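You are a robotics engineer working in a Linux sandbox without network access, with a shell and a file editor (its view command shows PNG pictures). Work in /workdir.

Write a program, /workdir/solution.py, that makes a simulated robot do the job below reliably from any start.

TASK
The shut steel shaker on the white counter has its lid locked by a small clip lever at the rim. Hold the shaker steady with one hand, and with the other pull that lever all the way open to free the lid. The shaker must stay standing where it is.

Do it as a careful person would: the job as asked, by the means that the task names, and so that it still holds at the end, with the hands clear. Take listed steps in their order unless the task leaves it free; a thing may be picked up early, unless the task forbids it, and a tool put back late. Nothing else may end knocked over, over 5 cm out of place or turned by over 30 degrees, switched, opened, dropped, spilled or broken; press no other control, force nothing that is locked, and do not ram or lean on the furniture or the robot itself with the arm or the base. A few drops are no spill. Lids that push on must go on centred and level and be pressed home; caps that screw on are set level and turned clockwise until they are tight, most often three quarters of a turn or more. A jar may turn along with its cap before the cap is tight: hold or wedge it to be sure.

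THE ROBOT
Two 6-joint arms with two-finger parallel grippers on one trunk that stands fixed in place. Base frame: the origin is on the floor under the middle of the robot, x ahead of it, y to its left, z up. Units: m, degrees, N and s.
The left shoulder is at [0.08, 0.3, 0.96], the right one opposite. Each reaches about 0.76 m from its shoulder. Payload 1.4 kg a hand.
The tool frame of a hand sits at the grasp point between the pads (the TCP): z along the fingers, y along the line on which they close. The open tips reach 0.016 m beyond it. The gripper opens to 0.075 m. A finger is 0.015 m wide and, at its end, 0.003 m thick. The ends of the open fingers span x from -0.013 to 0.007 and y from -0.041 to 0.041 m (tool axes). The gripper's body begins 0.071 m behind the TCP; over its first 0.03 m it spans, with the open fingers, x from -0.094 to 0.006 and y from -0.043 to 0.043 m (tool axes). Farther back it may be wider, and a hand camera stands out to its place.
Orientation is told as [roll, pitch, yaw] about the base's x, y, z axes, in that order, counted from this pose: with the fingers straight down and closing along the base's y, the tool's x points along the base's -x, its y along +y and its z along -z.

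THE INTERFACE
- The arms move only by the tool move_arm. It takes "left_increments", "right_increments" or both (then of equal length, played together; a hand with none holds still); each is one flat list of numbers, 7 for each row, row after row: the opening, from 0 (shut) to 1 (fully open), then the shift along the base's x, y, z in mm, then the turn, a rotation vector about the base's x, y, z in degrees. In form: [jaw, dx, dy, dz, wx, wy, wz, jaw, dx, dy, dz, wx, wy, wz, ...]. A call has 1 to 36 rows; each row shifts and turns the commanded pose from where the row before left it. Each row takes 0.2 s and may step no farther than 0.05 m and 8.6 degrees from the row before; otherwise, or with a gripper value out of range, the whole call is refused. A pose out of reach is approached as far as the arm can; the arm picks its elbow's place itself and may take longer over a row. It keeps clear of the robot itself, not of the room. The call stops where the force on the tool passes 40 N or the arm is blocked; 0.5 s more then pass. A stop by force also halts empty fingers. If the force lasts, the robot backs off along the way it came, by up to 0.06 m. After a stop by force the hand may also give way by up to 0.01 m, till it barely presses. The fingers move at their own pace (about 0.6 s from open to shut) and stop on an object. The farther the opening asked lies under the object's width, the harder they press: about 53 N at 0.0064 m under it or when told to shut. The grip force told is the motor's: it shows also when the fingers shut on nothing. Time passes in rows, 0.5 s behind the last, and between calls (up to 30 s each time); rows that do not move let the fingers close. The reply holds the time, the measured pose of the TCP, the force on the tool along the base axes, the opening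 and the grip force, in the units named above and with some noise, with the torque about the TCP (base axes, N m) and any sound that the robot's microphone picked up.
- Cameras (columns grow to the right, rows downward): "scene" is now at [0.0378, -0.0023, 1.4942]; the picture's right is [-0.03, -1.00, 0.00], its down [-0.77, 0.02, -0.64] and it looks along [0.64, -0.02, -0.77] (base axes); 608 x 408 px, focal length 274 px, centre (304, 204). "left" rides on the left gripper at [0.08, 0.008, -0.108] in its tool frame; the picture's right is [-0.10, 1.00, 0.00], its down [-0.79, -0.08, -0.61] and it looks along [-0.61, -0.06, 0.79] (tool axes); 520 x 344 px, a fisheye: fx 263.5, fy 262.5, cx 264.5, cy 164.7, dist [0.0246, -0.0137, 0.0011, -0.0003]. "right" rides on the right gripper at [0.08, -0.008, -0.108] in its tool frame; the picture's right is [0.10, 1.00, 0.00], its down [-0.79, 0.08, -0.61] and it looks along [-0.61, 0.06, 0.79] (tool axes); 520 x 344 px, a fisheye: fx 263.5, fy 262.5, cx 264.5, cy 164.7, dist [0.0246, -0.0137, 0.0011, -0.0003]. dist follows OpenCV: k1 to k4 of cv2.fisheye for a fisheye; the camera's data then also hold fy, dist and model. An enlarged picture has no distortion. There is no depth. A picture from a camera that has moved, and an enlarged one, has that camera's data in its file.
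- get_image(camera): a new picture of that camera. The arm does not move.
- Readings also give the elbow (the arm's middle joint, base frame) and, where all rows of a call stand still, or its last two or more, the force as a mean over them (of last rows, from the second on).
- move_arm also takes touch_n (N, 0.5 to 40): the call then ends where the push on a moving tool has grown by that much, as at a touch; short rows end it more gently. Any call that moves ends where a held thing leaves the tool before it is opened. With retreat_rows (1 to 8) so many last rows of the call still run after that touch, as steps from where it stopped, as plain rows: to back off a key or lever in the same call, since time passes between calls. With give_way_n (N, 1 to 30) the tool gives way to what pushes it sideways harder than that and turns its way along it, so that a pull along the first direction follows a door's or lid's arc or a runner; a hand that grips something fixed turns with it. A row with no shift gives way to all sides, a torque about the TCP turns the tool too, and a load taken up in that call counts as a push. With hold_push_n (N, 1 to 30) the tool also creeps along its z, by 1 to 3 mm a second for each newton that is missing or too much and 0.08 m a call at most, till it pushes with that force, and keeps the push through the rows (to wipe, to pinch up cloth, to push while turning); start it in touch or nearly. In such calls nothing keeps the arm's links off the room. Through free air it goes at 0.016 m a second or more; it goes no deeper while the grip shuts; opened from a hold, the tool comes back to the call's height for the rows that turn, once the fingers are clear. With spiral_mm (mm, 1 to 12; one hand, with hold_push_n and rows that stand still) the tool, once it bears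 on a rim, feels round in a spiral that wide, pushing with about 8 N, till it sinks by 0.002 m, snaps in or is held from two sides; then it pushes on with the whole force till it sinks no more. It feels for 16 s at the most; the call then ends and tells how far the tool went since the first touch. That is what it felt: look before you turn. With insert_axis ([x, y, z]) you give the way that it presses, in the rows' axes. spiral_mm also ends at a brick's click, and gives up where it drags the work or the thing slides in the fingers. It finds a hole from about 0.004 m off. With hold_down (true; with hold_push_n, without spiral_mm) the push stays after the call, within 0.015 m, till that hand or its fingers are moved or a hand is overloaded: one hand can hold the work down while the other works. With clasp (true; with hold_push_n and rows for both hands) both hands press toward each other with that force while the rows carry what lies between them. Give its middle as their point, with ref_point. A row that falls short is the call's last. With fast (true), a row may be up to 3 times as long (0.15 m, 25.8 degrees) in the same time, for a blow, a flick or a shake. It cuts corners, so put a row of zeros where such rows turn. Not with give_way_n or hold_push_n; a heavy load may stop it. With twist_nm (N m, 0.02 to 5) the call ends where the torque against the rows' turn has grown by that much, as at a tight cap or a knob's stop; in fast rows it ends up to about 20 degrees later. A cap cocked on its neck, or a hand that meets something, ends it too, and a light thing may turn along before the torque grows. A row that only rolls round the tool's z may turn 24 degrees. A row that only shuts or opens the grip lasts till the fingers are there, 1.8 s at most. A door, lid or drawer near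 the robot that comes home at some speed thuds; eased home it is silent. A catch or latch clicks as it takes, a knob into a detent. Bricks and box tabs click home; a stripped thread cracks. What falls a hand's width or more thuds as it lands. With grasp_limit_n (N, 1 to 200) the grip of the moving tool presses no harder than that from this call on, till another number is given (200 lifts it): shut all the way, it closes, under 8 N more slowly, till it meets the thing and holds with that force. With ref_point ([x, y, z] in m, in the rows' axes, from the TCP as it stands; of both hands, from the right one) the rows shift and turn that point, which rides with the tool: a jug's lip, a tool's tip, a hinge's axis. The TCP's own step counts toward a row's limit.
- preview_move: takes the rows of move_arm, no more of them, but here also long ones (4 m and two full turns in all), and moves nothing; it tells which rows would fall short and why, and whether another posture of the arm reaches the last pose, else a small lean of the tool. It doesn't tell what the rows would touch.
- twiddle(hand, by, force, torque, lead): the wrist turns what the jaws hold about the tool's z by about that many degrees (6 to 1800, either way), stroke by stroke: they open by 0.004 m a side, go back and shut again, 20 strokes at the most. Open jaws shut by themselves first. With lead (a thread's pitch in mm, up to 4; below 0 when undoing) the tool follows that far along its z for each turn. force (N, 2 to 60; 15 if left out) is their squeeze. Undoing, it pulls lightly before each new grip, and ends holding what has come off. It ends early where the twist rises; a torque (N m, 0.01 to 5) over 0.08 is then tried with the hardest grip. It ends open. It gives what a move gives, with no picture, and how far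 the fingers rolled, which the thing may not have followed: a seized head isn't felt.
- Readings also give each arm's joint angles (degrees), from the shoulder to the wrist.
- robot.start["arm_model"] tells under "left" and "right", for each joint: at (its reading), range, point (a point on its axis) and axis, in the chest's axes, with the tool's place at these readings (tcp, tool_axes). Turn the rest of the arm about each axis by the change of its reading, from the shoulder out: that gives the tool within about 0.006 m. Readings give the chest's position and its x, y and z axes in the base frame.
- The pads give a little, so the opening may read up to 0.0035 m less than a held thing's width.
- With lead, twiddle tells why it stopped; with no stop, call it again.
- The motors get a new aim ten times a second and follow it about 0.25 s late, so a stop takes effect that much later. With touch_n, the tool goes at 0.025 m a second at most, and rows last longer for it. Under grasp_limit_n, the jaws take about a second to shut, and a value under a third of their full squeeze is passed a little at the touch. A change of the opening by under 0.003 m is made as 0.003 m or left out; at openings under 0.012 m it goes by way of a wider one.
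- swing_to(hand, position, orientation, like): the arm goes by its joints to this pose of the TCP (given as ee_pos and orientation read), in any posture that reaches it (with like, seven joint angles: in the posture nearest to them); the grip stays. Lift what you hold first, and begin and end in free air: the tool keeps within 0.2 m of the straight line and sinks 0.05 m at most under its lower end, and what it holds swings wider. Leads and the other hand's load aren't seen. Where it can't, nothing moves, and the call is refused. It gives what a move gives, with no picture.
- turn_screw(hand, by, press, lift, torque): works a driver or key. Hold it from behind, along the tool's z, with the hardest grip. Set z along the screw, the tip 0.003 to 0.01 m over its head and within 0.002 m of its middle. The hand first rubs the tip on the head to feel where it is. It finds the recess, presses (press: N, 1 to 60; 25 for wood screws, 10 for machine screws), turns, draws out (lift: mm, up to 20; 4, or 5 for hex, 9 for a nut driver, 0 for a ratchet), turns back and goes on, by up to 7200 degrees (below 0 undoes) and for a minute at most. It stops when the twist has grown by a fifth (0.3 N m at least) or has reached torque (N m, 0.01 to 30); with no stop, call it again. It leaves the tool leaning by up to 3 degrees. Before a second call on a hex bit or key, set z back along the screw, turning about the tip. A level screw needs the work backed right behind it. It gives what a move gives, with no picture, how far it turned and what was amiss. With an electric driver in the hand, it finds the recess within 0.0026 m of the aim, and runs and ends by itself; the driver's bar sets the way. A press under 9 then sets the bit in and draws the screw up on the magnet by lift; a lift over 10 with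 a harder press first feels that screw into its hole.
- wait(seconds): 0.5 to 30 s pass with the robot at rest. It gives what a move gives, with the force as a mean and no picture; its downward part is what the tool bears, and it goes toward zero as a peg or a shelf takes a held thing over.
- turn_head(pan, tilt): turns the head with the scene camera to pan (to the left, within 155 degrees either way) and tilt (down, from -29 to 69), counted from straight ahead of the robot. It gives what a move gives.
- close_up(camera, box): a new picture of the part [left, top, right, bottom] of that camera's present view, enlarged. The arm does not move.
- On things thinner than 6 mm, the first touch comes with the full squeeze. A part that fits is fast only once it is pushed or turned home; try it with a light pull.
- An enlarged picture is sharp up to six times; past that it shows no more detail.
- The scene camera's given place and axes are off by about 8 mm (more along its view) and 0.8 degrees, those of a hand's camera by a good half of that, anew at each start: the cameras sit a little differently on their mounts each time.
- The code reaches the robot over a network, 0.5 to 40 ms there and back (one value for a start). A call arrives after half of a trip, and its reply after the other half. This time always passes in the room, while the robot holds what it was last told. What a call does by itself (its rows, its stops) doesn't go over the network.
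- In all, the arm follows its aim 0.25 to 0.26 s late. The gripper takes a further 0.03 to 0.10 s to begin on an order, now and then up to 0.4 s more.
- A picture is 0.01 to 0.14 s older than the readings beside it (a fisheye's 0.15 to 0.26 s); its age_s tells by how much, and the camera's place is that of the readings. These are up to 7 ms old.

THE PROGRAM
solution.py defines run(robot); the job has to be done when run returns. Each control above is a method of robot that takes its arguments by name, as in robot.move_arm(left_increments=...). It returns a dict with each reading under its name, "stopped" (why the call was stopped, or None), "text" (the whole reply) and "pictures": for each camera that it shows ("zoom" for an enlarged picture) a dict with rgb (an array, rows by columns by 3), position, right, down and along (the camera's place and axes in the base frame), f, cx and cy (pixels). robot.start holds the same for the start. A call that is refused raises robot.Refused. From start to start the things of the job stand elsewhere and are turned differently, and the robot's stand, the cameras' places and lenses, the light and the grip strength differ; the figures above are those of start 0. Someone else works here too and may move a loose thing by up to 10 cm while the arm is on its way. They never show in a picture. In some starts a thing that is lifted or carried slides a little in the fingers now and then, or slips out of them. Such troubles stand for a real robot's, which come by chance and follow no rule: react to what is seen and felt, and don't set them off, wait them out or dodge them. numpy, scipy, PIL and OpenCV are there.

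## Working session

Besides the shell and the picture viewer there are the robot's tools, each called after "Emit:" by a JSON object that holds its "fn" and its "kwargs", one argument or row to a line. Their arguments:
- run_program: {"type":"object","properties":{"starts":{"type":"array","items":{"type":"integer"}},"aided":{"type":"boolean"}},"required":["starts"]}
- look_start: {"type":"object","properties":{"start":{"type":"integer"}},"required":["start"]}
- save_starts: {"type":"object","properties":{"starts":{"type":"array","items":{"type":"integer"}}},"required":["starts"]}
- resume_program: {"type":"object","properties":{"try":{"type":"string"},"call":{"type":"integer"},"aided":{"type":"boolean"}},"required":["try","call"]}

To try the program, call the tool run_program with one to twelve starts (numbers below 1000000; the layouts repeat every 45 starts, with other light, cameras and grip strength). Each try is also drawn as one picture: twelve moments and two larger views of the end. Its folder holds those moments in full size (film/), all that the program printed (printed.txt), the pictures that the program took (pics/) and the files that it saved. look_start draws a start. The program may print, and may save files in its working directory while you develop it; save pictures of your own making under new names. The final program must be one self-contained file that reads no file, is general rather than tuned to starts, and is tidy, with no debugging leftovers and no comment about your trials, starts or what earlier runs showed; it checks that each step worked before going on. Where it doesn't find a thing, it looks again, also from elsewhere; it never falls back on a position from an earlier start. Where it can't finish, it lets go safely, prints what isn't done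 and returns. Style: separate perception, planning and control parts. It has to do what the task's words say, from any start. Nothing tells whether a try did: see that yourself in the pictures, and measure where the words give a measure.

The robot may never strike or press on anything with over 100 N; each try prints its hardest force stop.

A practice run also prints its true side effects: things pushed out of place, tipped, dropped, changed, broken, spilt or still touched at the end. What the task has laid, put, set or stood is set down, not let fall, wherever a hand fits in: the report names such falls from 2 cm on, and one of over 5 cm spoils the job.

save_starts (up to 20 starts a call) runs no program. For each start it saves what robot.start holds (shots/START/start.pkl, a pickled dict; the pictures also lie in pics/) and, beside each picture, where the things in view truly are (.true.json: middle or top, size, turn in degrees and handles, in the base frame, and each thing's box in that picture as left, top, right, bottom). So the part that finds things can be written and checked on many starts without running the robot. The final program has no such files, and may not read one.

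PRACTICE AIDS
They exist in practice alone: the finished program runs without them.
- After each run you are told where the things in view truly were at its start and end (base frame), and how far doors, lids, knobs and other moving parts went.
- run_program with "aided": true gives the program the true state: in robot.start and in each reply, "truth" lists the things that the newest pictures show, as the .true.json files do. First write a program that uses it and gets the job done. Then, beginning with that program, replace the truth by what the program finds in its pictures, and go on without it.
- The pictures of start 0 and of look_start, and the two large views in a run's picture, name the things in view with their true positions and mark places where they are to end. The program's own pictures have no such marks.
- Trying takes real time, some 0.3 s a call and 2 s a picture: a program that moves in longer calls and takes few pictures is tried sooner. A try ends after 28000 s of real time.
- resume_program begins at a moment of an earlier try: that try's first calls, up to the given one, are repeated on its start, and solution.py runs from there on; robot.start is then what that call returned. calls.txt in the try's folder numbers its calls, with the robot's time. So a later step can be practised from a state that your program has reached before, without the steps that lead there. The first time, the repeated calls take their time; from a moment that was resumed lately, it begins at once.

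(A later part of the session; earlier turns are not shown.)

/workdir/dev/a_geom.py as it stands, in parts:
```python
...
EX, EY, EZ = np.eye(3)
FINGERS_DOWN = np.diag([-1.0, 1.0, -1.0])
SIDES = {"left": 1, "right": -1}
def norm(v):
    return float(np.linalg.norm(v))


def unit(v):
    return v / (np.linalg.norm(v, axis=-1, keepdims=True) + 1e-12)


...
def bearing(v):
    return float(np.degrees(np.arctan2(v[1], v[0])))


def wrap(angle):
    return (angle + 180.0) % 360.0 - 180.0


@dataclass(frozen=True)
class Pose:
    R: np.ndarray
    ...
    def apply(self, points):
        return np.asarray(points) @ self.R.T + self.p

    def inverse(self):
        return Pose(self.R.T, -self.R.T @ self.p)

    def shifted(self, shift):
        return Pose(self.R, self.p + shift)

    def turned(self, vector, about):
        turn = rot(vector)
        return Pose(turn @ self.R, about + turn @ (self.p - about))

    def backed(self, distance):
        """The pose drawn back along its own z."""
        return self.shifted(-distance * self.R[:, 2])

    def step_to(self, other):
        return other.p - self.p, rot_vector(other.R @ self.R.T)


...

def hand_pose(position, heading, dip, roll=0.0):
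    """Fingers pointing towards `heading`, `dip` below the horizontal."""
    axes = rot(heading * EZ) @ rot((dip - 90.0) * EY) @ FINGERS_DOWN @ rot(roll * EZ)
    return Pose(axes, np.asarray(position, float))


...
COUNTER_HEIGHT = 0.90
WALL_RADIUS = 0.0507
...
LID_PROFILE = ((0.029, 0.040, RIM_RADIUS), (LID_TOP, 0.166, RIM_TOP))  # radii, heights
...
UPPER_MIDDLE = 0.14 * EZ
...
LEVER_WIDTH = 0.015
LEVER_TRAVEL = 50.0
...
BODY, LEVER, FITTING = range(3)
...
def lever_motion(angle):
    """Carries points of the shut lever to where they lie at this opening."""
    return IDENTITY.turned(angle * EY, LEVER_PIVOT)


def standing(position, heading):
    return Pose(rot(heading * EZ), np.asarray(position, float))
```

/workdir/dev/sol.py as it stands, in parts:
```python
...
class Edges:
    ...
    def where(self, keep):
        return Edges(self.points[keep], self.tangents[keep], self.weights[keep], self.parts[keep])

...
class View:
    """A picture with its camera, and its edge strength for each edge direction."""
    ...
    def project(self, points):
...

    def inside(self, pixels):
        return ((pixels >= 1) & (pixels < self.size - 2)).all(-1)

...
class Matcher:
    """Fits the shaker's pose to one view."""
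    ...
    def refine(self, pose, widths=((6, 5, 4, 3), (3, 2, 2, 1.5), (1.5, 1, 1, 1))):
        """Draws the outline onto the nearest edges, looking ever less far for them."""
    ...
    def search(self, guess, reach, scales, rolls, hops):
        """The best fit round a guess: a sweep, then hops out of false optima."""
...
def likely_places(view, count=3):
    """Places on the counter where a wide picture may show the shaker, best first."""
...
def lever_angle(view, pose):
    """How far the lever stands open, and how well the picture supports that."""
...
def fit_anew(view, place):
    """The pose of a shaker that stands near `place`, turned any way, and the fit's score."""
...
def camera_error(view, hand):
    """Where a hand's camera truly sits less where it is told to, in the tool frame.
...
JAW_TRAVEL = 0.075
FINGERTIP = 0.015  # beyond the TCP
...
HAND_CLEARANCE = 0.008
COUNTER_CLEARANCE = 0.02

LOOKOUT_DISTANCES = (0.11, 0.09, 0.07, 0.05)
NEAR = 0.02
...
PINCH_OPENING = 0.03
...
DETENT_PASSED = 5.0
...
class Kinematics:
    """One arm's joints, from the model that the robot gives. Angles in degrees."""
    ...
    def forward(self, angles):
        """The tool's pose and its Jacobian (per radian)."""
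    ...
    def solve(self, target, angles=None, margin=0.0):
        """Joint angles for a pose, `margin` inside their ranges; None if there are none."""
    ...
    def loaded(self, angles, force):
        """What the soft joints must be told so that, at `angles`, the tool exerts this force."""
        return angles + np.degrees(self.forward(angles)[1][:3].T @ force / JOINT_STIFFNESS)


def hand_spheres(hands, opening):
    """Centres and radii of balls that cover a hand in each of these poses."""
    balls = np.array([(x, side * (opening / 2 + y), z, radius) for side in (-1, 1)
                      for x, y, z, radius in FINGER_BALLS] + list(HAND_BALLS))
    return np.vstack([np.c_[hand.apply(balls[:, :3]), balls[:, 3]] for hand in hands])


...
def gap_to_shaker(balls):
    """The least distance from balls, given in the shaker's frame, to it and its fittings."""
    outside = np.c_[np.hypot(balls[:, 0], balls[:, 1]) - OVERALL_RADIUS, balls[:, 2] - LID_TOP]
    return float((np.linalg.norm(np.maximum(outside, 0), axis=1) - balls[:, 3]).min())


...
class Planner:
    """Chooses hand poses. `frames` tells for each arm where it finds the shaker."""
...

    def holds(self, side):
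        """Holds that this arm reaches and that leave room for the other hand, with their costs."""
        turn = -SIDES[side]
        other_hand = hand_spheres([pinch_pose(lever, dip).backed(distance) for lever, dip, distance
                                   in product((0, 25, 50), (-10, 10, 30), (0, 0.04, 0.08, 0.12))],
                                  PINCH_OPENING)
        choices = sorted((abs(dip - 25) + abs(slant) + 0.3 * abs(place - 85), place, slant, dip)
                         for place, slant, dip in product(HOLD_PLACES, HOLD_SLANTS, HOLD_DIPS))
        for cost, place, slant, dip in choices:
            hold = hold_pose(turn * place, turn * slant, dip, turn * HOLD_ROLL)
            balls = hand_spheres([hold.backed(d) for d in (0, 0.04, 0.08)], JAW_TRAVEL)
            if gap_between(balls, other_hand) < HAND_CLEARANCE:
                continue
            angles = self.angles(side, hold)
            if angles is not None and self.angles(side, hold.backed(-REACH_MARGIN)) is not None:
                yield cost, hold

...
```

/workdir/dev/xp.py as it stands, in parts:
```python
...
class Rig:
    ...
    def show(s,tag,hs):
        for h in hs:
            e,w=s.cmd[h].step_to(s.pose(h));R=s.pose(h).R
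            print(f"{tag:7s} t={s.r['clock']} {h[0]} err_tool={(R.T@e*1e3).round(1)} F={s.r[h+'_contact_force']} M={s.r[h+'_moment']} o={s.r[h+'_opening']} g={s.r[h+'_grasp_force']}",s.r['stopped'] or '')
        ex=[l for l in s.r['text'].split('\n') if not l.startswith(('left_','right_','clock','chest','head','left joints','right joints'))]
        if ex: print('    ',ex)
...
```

```bash
cd /workdir/dev; cat > e_control.py <<'E'
# ---------------------------------------------------------------------------
# Control
# ---------------------------------------------------------------------------

MAX_ROWS = 36
TRAVEL, CREEP = (0.03, 6.0), (0.005, 2.0)  # greatest shift and turn of a row
FINGERTIP_BOX = [140, 80, 390, 220]


class Setback(Exception):
    """A step did not work: the hands have to let go and begin again."""


class Arm:
    """One arm's readings, what it was last told, and how it and its camera err."""

    def __init__(self, start, side):
        self.side, self.kinematics = side, Kinematics(start, side)
        self.read(start)
        self.command, self.jaw = self.pose, 1.0
        self.first_pose, self.first_view = self.pose, View(start["pictures"][side])
        self.camera_error = np.zeros(3)
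        self.lags = np.zeros((2, 6))  # by how much each joint trails when it falls, and rises

    def read(self, reply):
        turn = Rotation.from_euler("xyz", reply[f"{self.side}_orientation"], degrees=True)
        self.pose = Pose(turn.as_matrix() @ FINGERS_DOWN, np.array(reply[f"{self.side}_ee_pos"]))
        self.force = np.array(reply[f"{self.side}_contact_force"])
        self.opening = reply[f"{self.side}_opening"]
        self.angles = np.array(reply[f"{self.side}_joint angles"])[self.kinematics.driven]
        self.angles = self.angles_for(self.pose, self.angles)

    def angles_for(self, pose, otherwise=None):
        angles = self.kinematics.solve(pose, self.angles)
        if angles is None and otherwise is None:
            raise Setback(f"the {self.side} arm cannot reach far enough")
        return otherwise if angles is None else angles

    @property
    def told(self):
        return self.angles_for(self.command, self.angles)

    def learn_lags(self, before):
        lag, change = self.told - self.angles, self.angles - before
        self.lags = np.where([change < -0.15, change > 0.15], lag, self.lags)

    def aim(self, goal):
        """What to tell the joints so that they come to rest at `goal` in spite of friction."""
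        error, told = goal - self.angles, self.told
        way = np.sign(error) * (np.abs(error) > 0.04)
        play = way * (np.where(way > 0, self.lags[1], self.lags[0]) - (told - self.angles))
        return told + np.abs(way) * error + way * np.clip(play, 0.0, 1.5)

    def poses_along(self, stations, pace):
        """Tool poses, one a row, that lead evenly through these joint angles."""
        fine, last = [], self.told
        for station in stations:
            count = max(1, int(np.abs(station - last).max() / (pace[1] / 16)))
            fine += [self.kinematics.forward(angles)[0]
                     for angles in np.linspace(last, station, count + 1)[1:]]
            last = station
        poses = [self.command]
        for pose, following in zip(fine, fine[1:]):
            shift, turn = poses[-1].step_to(following)
            if norm(shift) > pace[0] or norm(turn) > pace[1]:
                poses.append(pose)
        return poses[1:] + fine[-1:]

    def row_to(self, pose):
        shift, turn = self.command.step_to(pose)
        self.command = pose
        return [float(value) for value in (self.jaw, *(1000 * shift), *turn)]


class Body:
    """The robot's motions and cameras."""

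    def __init__(self, robot):
        self.robot = robot
        self.arms = {side: Arm(robot.start, side) for side in SIDES}

    def play(self, paths, rest=0, **options):
        """Leads arms along lists of poses, then lets them rest for some rows."""
        count = max(map(len, paths.values())) + rest
        for first in range(0, count, MAX_ROWS):
            rows = range(first, min(count, first + MAX_ROWS))
            increments = {f"{arm.side}_increments":
                          [v for k in rows for v in arm.row_to(path[min(k, len(path) - 1)])]
                          for arm, path in paths.items()}
            reply = self.robot.move_arm(**increments, **options)
            for arm in self.arms.values():
                arm.read(reply)
                if reply["stopped"]:
                    arm.command = arm.pose
            if reply["stopped"]:
                raise Setback(reply["stopped"])

    def drive(self, routes, pace, rest=0):
        """Leads arms through lists of joint angles."""
        self.play({arm: arm.poses_along(route, pace) for arm, route in routes.items()}, rest)

    def glide(self, targets, pace):
        """Leads free hands in straight lines, with no regard to their lag."""
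        self.play({arm: straight_line(arm.command, target, pace) for arm, target in targets.items()})

    def settle(self, arm, target, tolerance, pace=CREEP):
        """Brings a free hand to within `tolerance` of a pose, along each of its axes."""
        goal = arm.angles_for(target)
        for _ in range(10):
            if within(arm.pose, target, tolerance):
                break
            before = arm.angles
            self.drive({arm: [arm.aim(goal)]}, pace, rest=1)
            arm.learn_lags(before)

    def set_jaws(self, arm, opening, squeeze=200):
        arm.jaw = opening / JAW_TRAVEL
        self.play({arm: [arm.command]}, rest=3, grasp_limit_n=squeeze)

    def calibrate(self, arm):
        """Finds where the hand's camera truly sits; False if its fingertips do not show."""
        picture = self.robot.close_up(camera=arm.side, box=FINGERTIP_BOX)["pictures"]["zoom"]
        error = camera_error(View(picture), arm.pose)
        if error is not None:
            arm.camera_error = error
        return error is not None

    def scene_view(self):
        return View(self.robot.get_image(camera="scene")["pictures"]["scene"])

    def close_up(self, camera, box, eye_shift=0.0):
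        if box is None:
            raise Setback(f"the shaker is outside the view of the {camera} camera")
        return View(self.robot.close_up(camera=camera, box=box)["pictures"]["zoom"], eye_shift)

    def hand_view(self, arm, centre, radius):
        centre = (arm.first_pose @ arm.pose.inverse()).apply(centre)
        return self.close_up(arm.side, arm.first_view.box_round(centre, radius),
                             arm.pose.R @ arm.camera_error)


E
cat > f_job.py <<'E'
# ---------------------------------------------------------------------------
# The job
# ---------------------------------------------------------------------------

ATTEMPTS = 5
GRIPS = 8
HEAD_TURNS = ((0, 45), (20, 48), (-20, 48), (0, 60))
SCENE_SCORE, HAND_SCORE = 0.16, 0.13  # least scores of a fit that is to be believed
COARSE, FINE = (0.004, 0.003, 0.003), (0.0025, 0.0015, 0.0008)  # tolerances along the tool's axes
PRESS = 7.0  # N on the lid
LEAN = 0.002  # how far the holding hand is told to go into the wall
LATER_SQUEEZE = 35  # N; a softer grip slips at the lever's stop
SWING_STEP = 12.0
LEVER_OPEN = LEVER_TRAVEL - 2.5


class Job:
    def __init__(self, robot):
        self.body = Body(robot)
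        self.arms = self.body.arms
        self.frames = {}  # the shaker's pose in the terms of each arm's own readings
        self.planner = Planner({side: arm.kinematics for side, arm in self.arms.items()}, self.frames)
        self.lever = 0.0
        self.engaged = []  # the arms that are close to the shaker

    def get_ready(self):
        """Lifts the hands over the counter and calibrates their cameras."""
        self.body.glide({arm: Pose(arm.command.R, np.array([0.28, 0.34 * SIDES[side], 1.04]))
                         for side, arm in self.arms.items()}, TRAVEL)
        pending = list(self.arms.values())
        for swing in (0, 20, -20):
            if pending:
                self.body.drive({arm: [arm.angles_for(ready_pose(arm.side, swing))]
                                 for arm in pending}, TRAVEL, rest=1)
                pending = [arm for arm in pending if not self.body.calibrate(arm)]

    def survey(self):
        """The shaker's pose and its lever's angle, as the head sees them."""
        for turn in (None, *HEAD_TURNS):
            if turn:
                self.body.robot.turn_head(pan=turn[0], tilt=turn[1])
            wide = self.body.scene_view()
            for place in likely_places(wide):
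                view = self.body.close_up("scene", wide.box_round(place + 0.09 * EZ, 0.13))
                pose, score = fit_anew(view, place)
                if score > SCENE_SCORE:
                    return on_counter(pose, view.eye), lever_angle(view, pose)[0]
        raise Setback("the shaker was not found")

    def look(self, arm, wide=False, lever_moved=False):
        """Finds the shaker anew with a hand's camera, near where that arm expects it."""
        guess = self.frames[arm.side]
        view = self.body.hand_view(arm, guess.apply(0.125 * EZ), 0.095)
        pose, self.lever, score = track(view, guess, self.lever, wide, lever_moved)
        shift = norm(pose.apply(UPPER_MIDDLE) - guess.apply(UPPER_MIDDLE))
        if score < HAND_SCORE or shift > (0.05 if wide else 0.02):
            raise Setback(f"the {arm.side} hand does not see the shaker where it was")
        self.frames[arm.side] = pose

    def place(self, arm, hand, tolerance, pace=CREEP):
        self.body.settle(arm, self.frames[arm.side] @ hand, tolerance, pace)

    def make_plan(self, pullers=tuple(SIDES)):
        plan = self.planner.plan(self.lever, pullers)
        if plan is None:
            raise Setback("the shaker is out of reach")
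        return plan

    def approach(self, shaker):
        """Brings both hands to where they see the shaker, and plans by what they see."""
        self.frames.update(dict.fromkeys(SIDES, shaker))
        plan = self.make_plan()
        self.arms[plan.puller].jaw = PINCH_OPENING / JAW_TRAVEL
        self.body.drive({arm: self.planner.route(side, arm.angles, arm.angles_for(shaker @ plan.lookouts[side]))
                         for side, arm in self.arms.items()}, TRAVEL, rest=1)
        for arm in self.arms.values():
            self.look(arm, wide=True)
        return self.make_plan([plan.puller])

    def hold(self, arm, hand):
        """Sets one fingertip against the wall and presses the other on the lid."""
        self.engaged.append(arm)
        hover = hand.shifted(0.005 * EZ)
        for distance, pace in ((0.05, TRAVEL), (NEAR, CREEP)):
            self.place(arm, hover.backed(distance), COARSE, pace)
            self.look(arm)
        self.place(arm, hover.backed(0.002), (0.002, 0.002, 0.001))
        self.look(arm)
        inward = unit(hand.R[:, 2] * (1, 1, 0))
        goal = arm.angles_for(self.frames[arm.side] @ hand.shifted(LEAN * inward))
        self.body.drive({arm: [arm.kinematics.loaded(arm.aim(goal), -PRESS * EZ)]}, (0.008, 2.0), rest=2)
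        self.look(arm)

    def pinch(self, arm, depth):
        """Closes the jaws on the lever's sides; returns the stroke that is possible from there."""
        stroke = self.planner.stroke(arm.side, self.lever)
        if stroke is None:
            raise Setback("the lever is out of reach")
        self.place(arm, stroke.pinch.backed(NEAR), COARSE, (0.01, 5.0))
        self.look(arm)
        hand = stroke.pinch.backed(-depth)
        for _ in range(2):
            self.place(arm, hand, FINE)
            self.look(arm)
            if within(arm.pose, self.frames[arm.side] @ hand, 1.5 * np.array(FINE)):
                break
        self.body.set_jaws(arm, 0.0, 200 if self.lever < DETENT_PASSED else LATER_SQUEEZE)
        return stroke

    def swing(self, arm, angle):
        """Turns the hand, and the lever with it, about the lever's pivot."""
        frame = self.frames[arm.side]
        hand = frame.inverse() @ arm.pose
        route = [arm.aim(arm.angles_for(frame @ lever_motion(part) @ hand))
                 for part in np.linspace(0, angle, 2 + int(angle / 3))[1:]]
        self.body.drive({arm: route}, CREEP, rest=2)
        self.look(arm, lever_moved=True)

    def let_go_of_lever(self, arm):
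        self.body.set_jaws(arm, PINCH_OPENING)
        self.body.settle(arm, arm.pose.backed(NEAR), (0.01, 0.01, 0.01))

    def open_lever(self, arm):
        """Grips and swings, again and again, till the lever stands at its stop."""
        self.engaged.append(arm)
        self.place(arm, self.planner.stroke(arm.side, self.lever).pinch.backed(0.055), COARSE, TRAVEL)
        self.look(arm)
        depth = 0.0
        for _ in range(GRIPS):
            stroke = self.pinch(arm, depth)
            if arm.opening > LEVER_WIDTH + 0.0025:
                depth -= 0.0015
            elif arm.opening > LEVER_WIDTH - 0.004:
                steps = int(np.ceil(stroke.swing / SWING_STEP))
                for _ in range(steps):
                    before = self.lever
                    self.swing(arm, stroke.swing / steps)
                    if self.lever < before + 0.3 * stroke.swing / steps:
                        break
                depth = depth + 0.001 if self.lever < DETENT_PASSED else 0.0
            self.let_go_of_lever(arm)
            self.look(arm, lever_moved=True)
            if self.lever >= LEVER_OPEN:
                return
        raise Setback("the lever does not open")

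    def withdraw(self):
        """Lets go, the lever first, and takes both hands well away."""
        while self.engaged:
            arm = self.engaged.pop()
            if arm.jaw < 1:
                self.body.set_jaws(arm, PINCH_OPENING)
            else:
                lifted = arm.angles_for(arm.pose.shifted(0.006 * EZ).backed(0.002), arm.angles)
                self.body.drive({arm: [lifted + arm.lags.mean(0)]}, (0.008, 2.0), rest=1)
            for distance, pace in ((NEAR, CREEP), (0.04, TRAVEL)):
                self.body.settle(arm, arm.pose.backed(distance), (0.01, 0.01, 0.01), pace)
        self.body.drive({arm: self.planner.route(side, arm.angles, arm.angles_for(ready_pose(side)))
                         for side, arm in self.arms.items()}, TRAVEL, rest=1)

    def run(self):
        self.get_ready()
        shaker, _ = self.survey()
        plan = self.approach(shaker)
        self.hold(self.arms[plan.holder], plan.hold)
        self.open_lever(self.arms[plan.puller])
        self.withdraw()
        print(self.survey())


def run(robot):
    Job(robot).run()
E
python - <<'E'
s=open('a_geom.py').read()
s=s.replace('''def hand_pose(''','''def straight_line(start, end, pace):
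    """Poses from `start` to `end`, no more than `pace` (a shift and a turn) apart."""
    shift, turn = start.step_to(end)
    count = 1 + int(max(norm(shift) / pace[0], norm(turn) / pace[1]))
    return [start.turned(part * turn, start.p).shifted(part * shift)
            for part in np.linspace(0, 1, count + 1)[1:]]


def within(pose, target, tolerance):
    """Whether a pose lies at the target, by a tolerance along each of the target's axes."""
    return bool((np.abs(target.inverse().apply(pose.p)) <= tolerance).all())


def hand_pose(''')
open('a_geom.py','w').write(s)
s=open('b_percept.py').read()
s=s.replace('''    def inside(self, pixels):''','''    def box_round(self, centre, radius):
        """The part of the picture that shows a ball; None if it shows little of it."""
        middle, half = self.project(centre), radius * self.focal / norm(centre - self.eye)
        low, high = np.maximum(middle - half, 0), np.minimum(middle + half, self.size)
        return [int(v) for v in (*low, *high)] if (high - low > 0.5 * half).all() else None

    def inside(self, pixels):''')
s+='''def on_counter(pose, eye):
    """A fitted pose, slid along the line of sight till it stands upright on the counter."""
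    middle = pose.apply(0.09 * EZ)
    middle = eye + (middle - eye) * (COUNTER_HEIGHT + 0.09 - eye[2]) / (middle[2] - eye[2])
    return standing(middle - 0.09 * EZ, bearing(pose.R[:, 0]))


def track(view, guess, lever, wide, lever_moved):
    """The shaker's pose and lever angle in a view from close by, and the fit's score."""
    matcher = Matcher(view, lever, (BODY, FITTING) if lever_moved else (BODY, LEVER, FITTING))
    if wide:
        pose = matcher.search(guess, 130, np.linspace(0.88, 1.12, 7), (-6, -3, 0, 3, 6), 10)
    else:
        pose = matcher.search(guess, 50, (0.96, 1, 1.04), (0,), 6)
    if lever_moved:
        matcher = Matcher(view, lever_angle(view, pose)[0])
        pose = matcher.refine(pose)
        lever = lever_angle(view, pose)[0]
    return pose, lever, matcher.score(pose)


'''
open('b_percept.py','w').write(s)
s=open('d_plan.py').read()
s=s.replace('''@dataclass(frozen=True)
class Stroke:''','''def ready_pose(side, swing=0.0):
    """A hand high over the counter's edge, out of the head's line of sight."""
    return hand_pose((0.36, 0.34 * SIDES[side], 1.14), (10 + swing) * SIDES[side], 60.0)


@dataclass(frozen=True)
class Stroke:''')
s=s.replace('''    def holds(self, side):''','''    def route(self, side, start, goal):
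        """Joint angles that lead from `start` to `goal`, round or over the shaker if need be."""
        kinematics, to_shaker = self.kinematics[side], self.frames[side].inverse()

        def gap(stations):
            hands = [to_shaker @ kinematics.forward(angles)[0] for a, b in
                     zip([start, *stations], stations) for angles in np.linspace(a, b, 12)]
            return gap_to_shaker(hand_spheres(hands, JAW_TRAVEL))

        def raised(angles, height):
            return kinematics.solve(kinematics.forward(angles)[0].shifted(height * EZ), angles)

        routes = [[goal]] + [[raised(start, height), raised(goal, height), goal]
                             for height in (0.05, 0.1, 0.15)]
        routes = [route for route in routes if all(angles is not None for angles in route)]
        enough = min(ROUTE_CLEARANCE, gap([start]), gap_to_shaker(
            hand_spheres([to_shaker @ kinematics.forward(goal)[0]], JAW_TRAVEL))) - 0.01
        return max(routes, key=lambda route: min(gap(route), enough))

    def holds(self, side):''')
s=s.replace('COUNTER_CLEARANCE = 0.02\n','COUNTER_CLEARANCE = 0.02\nROUTE_CLEARANCE = 0.07\n')
open('d_plan.py','w').write(s)
E
cat > build.sh <<'E'
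cd /workdir/dev; cat a_geom.py b_percept.py c_*.py d_*.py e_*.py f_*.py > sol.py
E
cat > harness.py <<'E'


# ======================= development harness (not part of the final file)
import pickle as _pk
np.set_printoptions(precision=1,suppress=True,linewidth=220)
_ST={'truth':None,'n':0,'clock':0,'log':[],'first':None,'maxtilt':0,'maxshift':0}
def _tr():
    t=_ST['truth']
    if not t: return ''
    b=[x for x in t if 'yaw' in x];c=[x for x in t if x['name'].endswith('clip')]
    o=''
    if b:
        b=b[0];_ST['first']=_ST['first'] or b;f=_ST['first']
        o+=f" T:d={((np.array(b['centre'])-f['centre'])*1e3).round().astype(int)} yaw{wrap(b['yaw']-f['yaw']):+.0f} tilt{b['tilt']}"
    if c: o+=f" lev={c[0]['now']}"
    return o
class _Proxy:
    def __init__(s,r): s._r=r;s.start=r.start;s.Refused=r.Refused;_ST['truth']=r.start.get('truth');_tr()
    def __getattr__(s,k):
        def f(**kw):
            r=getattr(s._r,k)(**kw);_ST['n']+=1
            if r.get('truth'):
                _ST['truth']=r['truth']
                for b in r['truth']:
                    if 'tilt' in b: _ST['maxtilt']=max(_ST['maxtilt'],b['tilt'])
            _ST['clock']=r.get('clock',_ST['clock'])
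            if k=='move_arm':
                ex=[l for l in r['text'].split('\n') if not l.startswith(('left_','right_','clock','chest','head','left joints','right joints','stops so far'))]
                if ex: print('   !!',ex)
            return r
        return f
def _wrap(cls,name,after):
    old=getattr(cls,name)
    def new(self,*a,**k):
        n=_ST['n'];r=old(self,*a,**k);after(self,r,_ST['n']-n,*a,**k);return r
    setattr(cls,name,new)
def _rel(job,arm):
    X=job.frames[arm.side].inverse()@arm.pose;z=X.R[:,2]
    if arm.jaw>.99:
        t=X.apply([[0,s*.0375,FINGERTIP] for s in(-1,1)]);t=t[np.argsort(t[:,2])];r=np.hypot(t[:,0],t[:,1])
        return f"wallgap {1e3*(r[0]-WALL_RADIUS):.1f} lidgap {1e3*(t[1,2]-np.interp(r[1],*LID_PROFILE)):.1f} r_u {1e3*r[1]:.0f} dip {-np.degrees(np.arcsin(z[2])):.0f} F {arm.force}"
    return f"tip {X.backed(-FINGERTIP).p*1e3} dip {-np.degrees(np.arcsin(z[2])):.0f} yaw {wrap(bearing(z)-180):.1f} roll {np.degrees(np.arcsin(X.R[2,1])):.1f} o {arm.opening}"
_track=track
def track(view,guess,lever,wide,lever_moved):
    r=_track(view,guess,lever,wide,lever_moved);_ST['last']=(r,guess,wide,lever_moved)
    _ST['log'].append(dict(n=_ST['n'],pic=view.picture,eye=view.eye,guess=(guess.R,guess.p),lever=lever,wide=wide,moved=lever_moved,fit=(r[0].R,r[0].p),got=r[1],score=r[2],truth=_ST['truth'],hands=_ST['hands']()))
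    return r
def _look(job,r,n,arm,*a,**k):
    (p,l,sc),g,w,m=_ST['last']
    print(f"{_ST['n']:3d} look {arm.side[0]}{'W' if w else ' '} {sc:.2f} moved {g.inverse().apply(p.apply(UPPER_MIDDLE))*1e3-UPPER_MIDDLE*1e3} {g.R.T@g.step_to(p)[1]} {'L=%.1f'%l if m else ''} | {_rel(job,arm)} |{_tr()}")
_wrap(Job,'look',_look)
_wrap(Body,'settle',lambda b,r,n,arm,t,tol,*a,**k: None if within(arm.pose,t,tol) else print('    settle short',n,t.inverse().apply(arm.pose.p)*1e3))
_wrap(Body,'set_jaws',lambda b,r,n,arm,*a,**k: print(f"{_ST['n']:3d} jaws {arm.side[0]} {a} -> {arm.opening}{_tr()}"))
_wrap(Body,'calibrate',lambda b,r,n,arm: print('calib',arm.side,r,arm.camera_error*1e3))
_wrap(Job,'survey',lambda j,r,n,*a: print(f"{_ST['n']:3d} survey",r[0].p*1e3,round(bearing(r[0].R[:,0])%360),r[1:],_tr()))
_wrap(Job,'make_plan',lambda j,p,n,*a: print('plan: puller',p.puller,'hold at %.0f from %.0f dip %.0f'%(bearing(p.hold.backed(-.015).p),wrap(bearing(p.hold.R[:,2])+180),-np.degrees(np.arcsin(p.hold.R[2,2])))))
_init=Job.__init__
def _newinit(self,robot):
    _init(self,robot);_ST['job']=self
    _ST['hands']=lambda:{s:(a.pose.R,a.pose.p,a.opening,self.frames[s].R,self.frames[s].p) for s,a in self.arms.items()}
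Job.__init__=_newinit
_run=run
def run(robot):
    try: (experiment if 'experiment' in globals() else _run)(_Proxy(robot))
    finally:
        _pk.dump(_ST['log'],open('looks.pkl','wb'));print('END clock',_ST['clock'],'max tilt',_ST['maxtilt'],_tr())
E
cat > dev.sh <<'E'
cd /workdir/dev; sh build.sh; cat sol.py harness.py $1 > ../solution.py
E
sh dev.sh; python -c "import sol"
```

```text
(no output)
```

Emit:
{"fn": "run_program", "kwargs": {
  "starts": [0],
  "aided": true
}}

```text
start 0: the program ran to its end; ended at 103 s after 65 calls; force stops 0; side effects: none; picture: runs/017_start0/film.png
truly, at the start (base frame, m): front steel shaker middle [0.564, -0.084, 0.982], turned -172.0 degrees; front steel shaker clip middle [0.522, -0.039, 1.05], turned to 0.0 degrees (shut 0.0, open 50.0); front steel shaker lid middle [0.563, -0.078, 1.058], turned to -0.0 degrees (shut 0.0, open 105.0)
truly, at the end (base frame, m): front steel shaker middle [0.568, -0.081, 0.982], turned -176.0 degrees; front steel shaker clip middle [0.517, -0.021, 1.04], turned to 46.8 degrees (shut 0.0, open 50.0); front steel shaker lid middle [0.567, -0.075, 1.058], turned to -0.0 degrees (shut 0.0, open 105.0)
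truly, parts that move: front steel shaker clip turns from 0 (shut) to 50 (open) degrees: 0 at the start, 0 to 46.8 on the way, 46.8 at the end; front steel shaker lid turns from 0 (shut) to 105 (open) degrees: -0 at the start, -0 to -0 on the way, -0 at the end
o 0.03 | T:d=[1 2 0] yaw+0 tilt0 lev=0.0
 23 look l  0.28 moved [-0.1  1.6  0.4] [ 0.1 -0.2 -0. ]  | tip [ 77.   -1.8 160.9] dip 10 yaw -0.2 roll 0.1 o 0.03 | T:d=[1 2 0] yaw+0 tilt0 lev=0.0
 25 look l  0.28 moved [1.  0.2 0.8] [0.  0.4 0.1]  | tip [ 55.4  -0.4 159.6] dip 10 yaw 0.0 roll 0.1 o 0.03 | T:d=[1 2 0] yaw+0 tilt0 lev=0.0
 26 jaws l (0.0, 200) -> 0.0155 T:d=[1 2 0] yaw+0 tilt0 lev=0.4
 28 look l  0.25 moved [-0.2 -3.7 -0.7] [ 0.  -0.   1.2] L=10.0 | tip [ 59.8   0.1 160.5] dip 0 yaw -0.2 roll 0.3 o 0.0158 | T:d=[2 2 0] yaw+1 tilt0 lev=7.8
 30 look l  0.24 moved [-0.6 -0.5 -1. ] [ 0.  -0.5  0.1] L=17.5 | tip [ 65.9   0.  159.1] dip -10 yaw -0.1 roll 0.2 o 0.0158 | T:d=[2 2 0] yaw+0 tilt0 lev=17.8
 31 jaws l (0.03,) -> 0.0297 T:d=[2 2 0] yaw+0 tilt0 lev=17.9
 34 look l  0.24 moved [-0.3 -2.9  0.8] [ 0.2 -0.3  0.4] L=18.5 | tip [ 87.3   2.8 155.2] dip -11 yaw -0.7 roll 0.2 o 0.0297 | T:d=[2 2 0] yaw+0 tilt0 lev=17.9
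 37 look l  0.28 moved [-0.3  5.7 -0.4] [ 0.  -0.3 -4.3]  | tip [ 79.6  -0.6 159.9] dip 29 yaw 4.3 roll 0.1 o 0.0297 | T:d=[3 2 0] yaw-1 tilt0 lev=11.7
 41 look l  0.27 moved [1.4 0.8 1.9] [-0.2  1.1 -0.5]  | tip [ 62.9  -0.4 145.8] dip 31 yaw 0.3 roll -0.2 o 0.0297 | T:d=[3 2 0] yaw-1 tilt0 lev=11.7
 46 look l  0.26 moved [-0.7 -0.8  0. ] [0.1 0.  0.2]  | tip [ 65.3   0.8 146.3] dip 31 yaw -0.3 roll -0.1 o 0.0297 | T:d=[3 2 0] yaw-1 tilt0 lev=11.7
 47 jaws l (0.0, 35) -> 0.0155 T:d=[3 2 0] yaw-1 tilt0 lev=11.7
 49 look l  0.28 moved [-0.4 -1.1 -0.5] [-0.2 -0.1  0.4] L=23.0 | tip [ 69.4  -0.1 143.8] dip 19 yaw -0.4 roll 0.2 o 0.0155 | T:d=[3 3 0] yaw-2 tilt0 lev=23.2
 51 look l  0.27 moved [-0.2 -1.2  0. ] [-0.2  0.2 -0.2] L=34.5 | tip [ 72.4   0.1 140.5] dip 7 yaw -0.1 roll 0.1 o 0.0155 | T:d=[4 3 0] yaw-3 tilt0 lev=34.8
 53 look l  0.27 moved [-1.2 -0.8 -0.9] [0.2 0.1 0.2] L=45.0 | tip [ 75.5   0.2 136.9] dip -4 yaw -0.1 roll 0.3 o 0.0155 | T:d=[4 3 0] yaw-4 tilt0 lev=46.7
 54 jaws l (0.03,) -> 0.0297 T:d=[4 3 0] yaw-4 tilt0 lev=46.7
 56 look l  0.27 moved [ 0.3 -0.5  0.2] [-0.1 -0.2 -0.3] L=48.0 | tip [ 92.3   2.2 126.7] dip -4 yaw -0.4 roll -0.3 o 0.0297 | T:d=[4 3 0] yaw-4 tilt0 lev=46.7
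 57 jaws l (0.03,) -> 0.0297 T:d=[4 3 0] yaw-4 tilt0 lev=46.8
 65 survey [560.7 -86.2 900. ] 132 (np.float64(48.5),)  T:d=[4 3 0] yaw-4 tilt0 lev=46.8
(Pose(R=array([[-0.7, -0.7,  0. ],
       [ 0.7, -0.7,  0. ],
       [ 0. ,  0. ,  1. ]]), p=array([ 0.6, -0.1,  0.9])), np.float64(48.5))
END clock 102.0 max tilt 0  T:d=[4 3 0] yaw-4 tilt0 lev=46.8
```

```bash
cd /workdir; cat runs/017_start0/printed.txt | cut -c1-220
```

```text
   !! ['left hand out of reach, approached as far as the arm can: row 6 (row 6: joint 4 at its end (1 is at the shoulder); short by 0.006 m and 0.0 degrees)', 'right hand out of reach, approached as far as the arm can: r
calib left True [-3.   1.   6.3]
calib right True [-2.3  2.5  3.1]
  6 survey [556.1 -88.6 900. ] 136 (np.float64(1.0),)  T:d=[0 0 0] yaw+0 tilt0 lev=0.0
plan: puller left hold at 85 from 85 dip 25
  8 look lW 0.26 moved [ -5.5 -16.7  -1.7] [-4.3 -0.3 -0.4]  | tip [166.4  13.9 174.1] dip 10 yaw -0.0 roll -4.3 o 0.03 | T:d=[0 0 0] yaw+0 tilt0 lev=0.0
  9 look rW 0.26 moved [  2.1 -18.6  -4.7] [ 0.9 -1.8 -0.1]  | wallgap 117.1 lidgap 50.0 r_u 137 dip 24 F [ 5.8 -2.   3.4] | T:d=[0 0 0] yaw+0 tilt0 lev=0.0
plan: puller left hold at 85 from 85 dip 25
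 11 look r  0.25 moved [-1.7  0.9  0.3] [ 0.1 -0.   0.4]  | wallgap 44.0 lidgap 36.6 r_u 64 dip 24 F [-4.3 -1.4 -0.6] | T:d=[0 0 0] yaw+0 tilt0 lev=0.0
 13 look r  0.27 moved [-0.5  0.6  1. ] [-0.2  0.1  0.1]  | wallgap 17.3 lidgap 16.6 r_u 36 dip 25 F [-5.2 -1.  -0.3] | T:d=[0 0 0] yaw+0 tilt0 lev=0.0
 15 look r  0.27 moved [-0.2 -0.3  0.6] [ 0.2 -0.1 -0.3]  | wallgap 1.6 lidgap 5.4 r_u 20 dip 25 F [-4.6 -2.5 -1.9] | T:d=[0 1 0] yaw+0 tilt0 lev=0.0
 17 look r  0.26 moved [-1.2 -0.8 -3. ] [0.3 0.3 0.1]  | wallgap 1.7 lidgap -1.3 r_u 20 dip 26 F [-2.7 -2.9  7.9] | T:d=[1 2 0] yaw+0 tilt0 lev=0.0
 21 look l  0.29 moved [ 0.2 -3.1 -0.4] [ 0.2 -0.3 -0.1]  | tip [109.9   4.4 167.5] dip 10 yaw -0.1 roll 0.1 o 0.03 | T:d=[1 2 0] yaw+0 tilt0 lev=0.0
 23 look l  0.28 moved [-0.1  1.6  0.4] [ 0.1 -0.2 -0. ]  | tip [ 77.   -1.8 160.9] dip 10 yaw -0.2 roll 0.1 o 0.03 | T:d=[1 2 0] yaw+0 tilt0 lev=0.0
 25 look l  0.28 moved [1.  0.2 0.8] [0.  0.4 0.1]  | tip [ 55.4  -0.4 159.6] dip 10 yaw 0.0 roll 0.1 o 0.03 | T:d=[1 2 0] yaw+0 tilt0 lev=0.0
 26 jaws l (0.0, 200) -> 0.0155 T:d=[1 2 0] yaw+0 tilt0 lev=0.4
 28 look l  0.25 moved [-0.2 -3.7 -0.7] [ 0.  -0.   1.2] L=10.0 | tip [ 59.8   0.1 160.5] dip 0 yaw -0.2 roll 0.3 o 0.0158 | T:d=[2 2 0] yaw+1 tilt0 lev=7.8
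 30 look l  0.24 moved [-0.6 -0.5 -1. ] [ 0.  -0.5  0.1] L=17.5 | tip [ 65.9   0.  159.1] dip -10 yaw -0.1 roll 0.2 o 0.0158 | T:d=[2 2 0] yaw+0 tilt0 lev=17.8
 31 jaws l (0.03,) -> 0.0297 T:d=[2 2 0] yaw+0 tilt0 lev=17.9
 34 look l  0.24 moved [-0.3 -2.9  0.8] [ 0.2 -0.3  0.4] L=18.5 | tip [ 87.3   2.8 155.2] dip -11 yaw -0.7 roll 0.2 o 0.0297 | T:d=[2 2 0] yaw+0 tilt0 lev=17.9
 37 look l  0.28 moved [-0.3  5.7 -0.4] [ 0.  -0.3 -4.3]  | tip [ 79.6  -0.6 159.9] dip 29 yaw 4.3 roll 0.1 o 0.0297 | T:d=[3 2 0] yaw-1 tilt0 lev=11.7
 41 look l  0.27 moved [1.4 0.8 1.9] [-0.2  1.1 -0.5]  | tip [ 62.9  -0.4 145.8] dip 31 yaw 0.3 roll -0.2 o 0.0297 | T:d=[3 2 0] yaw-1 tilt0 lev=11.7
 46 look l  0.26 moved [-0.7 -0.8  0. ] [0.1 0.  0.2]  | tip [ 65.3   0.8 146.3] dip 31 yaw -0.3 roll -0.1 o 0.0297 | T:d=[3 2 0] yaw-1 tilt0 lev=11.7
 47 jaws l (0.0, 35) -> 0.0155 T:d=[3 2 0] yaw-1 tilt0 lev=11.7
 49 look l  0.28 moved [-0.4 -1.1 -0.5] [-0.2 -0.1  0.4] L=23.0 | tip [ 69.4  -0.1 143.8] dip 19 yaw -0.4 roll 0.2 o 0.0155 | T:d=[3 3 0] yaw-2 tilt0 lev=23.2
 51 look l  0.27 moved [-0.2 -1.2  0. ] [-0.2  0.2 -0.2] L=34.5 | tip [ 72.4   0.1 140.5] dip 7 yaw -0.1 roll 0.1 o 0.0155 | T:d=[4 3 0] yaw-3 tilt0 lev=34.8
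 53 look l  0.27 moved [-1.2 -0.8 -0.9] [0.2 0.1 0.2] L=45.0 | tip [ 75.5   0.2 136.9] dip -4 yaw -0.1 roll 0.3 o 0.0155 | T:d=[4 3 0] yaw-4 tilt0 lev=46.7
 54 jaws l (0.03,) -> 0.0297 T:d=[4 3 0] yaw-4 tilt0 lev=46.7
 56 look l  0.27 moved [ 0.3 -0.5  0.2] [-0.1 -0.2 -0.3] L=48.0 | tip [ 92.3   2.2 126.7] dip -4 yaw -0.4 roll -0.3 o 0.0297 | T:d=[4 3 0] yaw-4 tilt0 lev=46.7
 57 jaws l (0.03,) -> 0.0297 T:d=[4 3 0] yaw-4 tilt0 lev=46.8
 65 survey [560.7 -86.2 900. ] 132 (np.float64(48.5),)  T:d=[4 3 0] yaw-4 tilt0 lev=46.8
(Pose(R=array([[-0.7, -0.7,  0. ],
       [ 0.7, -0.7,  0. ],
       [ 0. ,  0. ,  1. ]]), p=array([ 0.6, -0.1,  0.9])), np.float64(48.5))
END clock 102.0 max tilt 0  T:d=[4 3 0] yaw-4 tilt0 lev=46.8
```

```bash
cd /workdir/dev; wc -l *.py; cat build.sh dev.sh; cat a_geom.py
```

```text
   144 a_geom.py
   327 b_percept.py
    32 c_percept2.py
    44 ctl.py
   226 d_plan.py
   141 e_control.py
   172 f_job.py
    16 fit0.py
    30 fit_tips.py
    15 fitm.py
    14 fr.py
    66 harness.py
    37 kin.py
    11 kp.py
    13 kp2.py
    12 mont.py
    34 optb.py
    19 optm.py
    20 ov.py
    21 reach.py
    21 reach2.py
  1042 sol.py
    11 t_hand.py
    16 t_plan.py
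    27 t_tips.py
    13 t_wide.py
    24 tips.py
   130 vis.py
    61 xp.py
  2739 total
cd /workdir/dev; cat a_geom.py b_percept.py c_*.py d_*.py e_*.py f_*.py > sol.py
cd /workdir/dev; sh build.sh; cat sol.py harness.py $1 > ../solution.py
"""Open the clip lever of a steel shaker while the other hand holds the shaker steady."""
from dataclasses import dataclass
from functools import cached_property
from itertools import product

import cv2
import numpy as np
from scipy.spatial.transform import Rotation

# ---------------------------------------------------------------------------
# Geometry (metres and degrees)
# ---------------------------------------------------------------------------

EX, EY, EZ = np.eye(3)
FINGERS_DOWN = np.diag([-1.0, 1.0, -1.0])
SIDES = {"left": 1, "right": -1}


def norm(v):
    return float(np.linalg.norm(v))


def unit(v):
    return v / (np.linalg.norm(v, axis=-1, keepdims=True) + 1e-12)


def rot(vector):
    """Matrix of a rotation vector in degrees."""
    return cv2.Rodrigues(np.radians(vector, dtype=float))[0]


def rot_vector(matrix):
    return Rotation.from_matrix(matrix).as_rotvec(degrees=True)


def orthonormal(columns):
    return Rotation.from_matrix(np.array(columns, float).T).as_matrix()


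def bearing(v):
    return float(np.degrees(np.arctan2(v[1], v[0])))


def wrap(angle):
    return (angle + 180.0) % 360.0 - 180.0


@dataclass(frozen=True)
class Pose:
    R: np.ndarray
    p: np.ndarray

    def __matmul__(self, other):
        return Pose(self.R @ other.R, self.apply(other.p))

    def apply(self, points):
        return np.asarray(points) @ self.R.T + self.p

    def inverse(self):
        return Pose(self.R.T, -self.R.T @ self.p)

    def shifted(self, shift):
        return Pose(self.R, self.p + shift)

    def turned(self, vector, about):
        turn = rot(vector)
        return Pose(turn @ self.R, about + turn @ (self.p - about))

    def backed(self, distance):
        """The pose drawn back along its own z."""
        return self.shifted(-distance * self.R[:, 2])

    def step_to(self, other):
        return other.p - self.p, rot_vector(other.R @ self.R.T)


IDENTITY = Pose(np.eye(3), np.zeros(3))


def straight_line(start, end, pace):
    """Poses from `start` to `end`, no more than `pace` (a shift and a turn) apart."""
    shift, turn = start.step_to(end)
    count = 1 + int(max(norm(shift) / pace[0], norm(turn) / pace[1]))
    return [start.turned(part * turn, start.p).shifted(part * shift)
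            for part in np.linspace(0, 1, count + 1)[1:]]


def within(pose, target, tolerance):
    """Whether a pose lies at the target, by a tolerance along each of the target's axes."""
    return bool((np.abs(target.inverse().apply(pose.p)) <= tolerance).all())


def hand_pose(position, heading, dip, roll=0.0):
    """Fingers pointing towards `heading`, `dip` below the horizontal."""
    axes = rot(heading * EZ) @ rot((dip - 90.0) * EY) @ FINGERS_DOWN @ rot(roll * EZ)
    return Pose(axes, np.asarray(position, float))


# ---------------------------------------------------------------------------
# The shaker's shape. Its frame: origin under its middle, z up, x to the lever.
# ---------------------------------------------------------------------------

COUNTER_HEIGHT = 0.90
WALL_RADIUS = 0.0507
RIM_RADIUS, RIM_BOTTOM, RIM_TOP = 0.0523, 0.1548, 0.1619
FOOT_RADIUS, FOOT_HEIGHT = 0.052, 0.0017
LID_TOP = 0.172
LID_PROFILE = ((0.029, 0.040, RIM_RADIUS), (LID_TOP, 0.166, RIM_TOP))  # radii, heights
OVERALL_RADIUS = 0.073
UPPER_MIDDLE = 0.14 * EZ
LEVER_PIVOT = np.array([0.0548, 0.0, 0.1245])
LEVER_WIDTH = 0.015
LEVER_TRAVEL = 50.0
LID_TAB_BEARING = -38.0
HINGE_BEARING = LID_TAB_BEARING + 180.0

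BODY, LEVER, FITTING = range(3)
SOLID_DISCS = (  # radius, bottom, top: what hides edges behind it
    (WALL_RADIUS - 0.0004, 0.0, RIM_BOTTOM),
    (RIM_RADIUS - 0.0004, RIM_BOTTOM + 0.0002, RIM_TOP - 0.0002),
    (0.040, RIM_BOTTOM, 0.165),
    (0.029, RIM_BOTTOM, 0.170),
)
BOXES = (  # part, bearing, lowest corner, highest corner
    (LEVER, 0.0, (0.0544, -0.0074, 0.1262), (0.0572, 0.0074, 0.1641)),
    (LEVER, 0.0, (0.0503, -0.0074, 0.1641), (0.0730, 0.0074, 0.1679)),
    (FITTING, 0.0, (0.0495, 0.0093, 0.1194), (0.0586, 0.0113, 0.1289)),
    (FITTING, 0.0, (0.0495, -0.0113, 0.1194), (0.0586, -0.0093, 0.1289)),
    (FITTING, LID_TAB_BEARING, (0.0505, -0.0115, 0.1573), (0.0705, 0.0115, 0.1608)),
    (FITTING, HINGE_BEARING, (0.0506, -0.0135, 0.0690), (0.0647, 0.0135, 0.1524)),
    (FITTING, HINGE_BEARING, (0.0547, 0.0110, 0.1524), (0.0647, 0.0135, 0.1636)),
    (FITTING, HINGE_BEARING, (0.0547, -0.0135, 0.1524), (0.0647, -0.0110, 0.1636)),
)


def lever_motion(angle):
    """Carries points of the shut lever to where they lie at this opening."""
    return IDENTITY.turned(angle * EY, LEVER_PIVOT)


def standing(position, heading):
    return Pose(rot(heading * EZ), np.asarray(position, float))
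```

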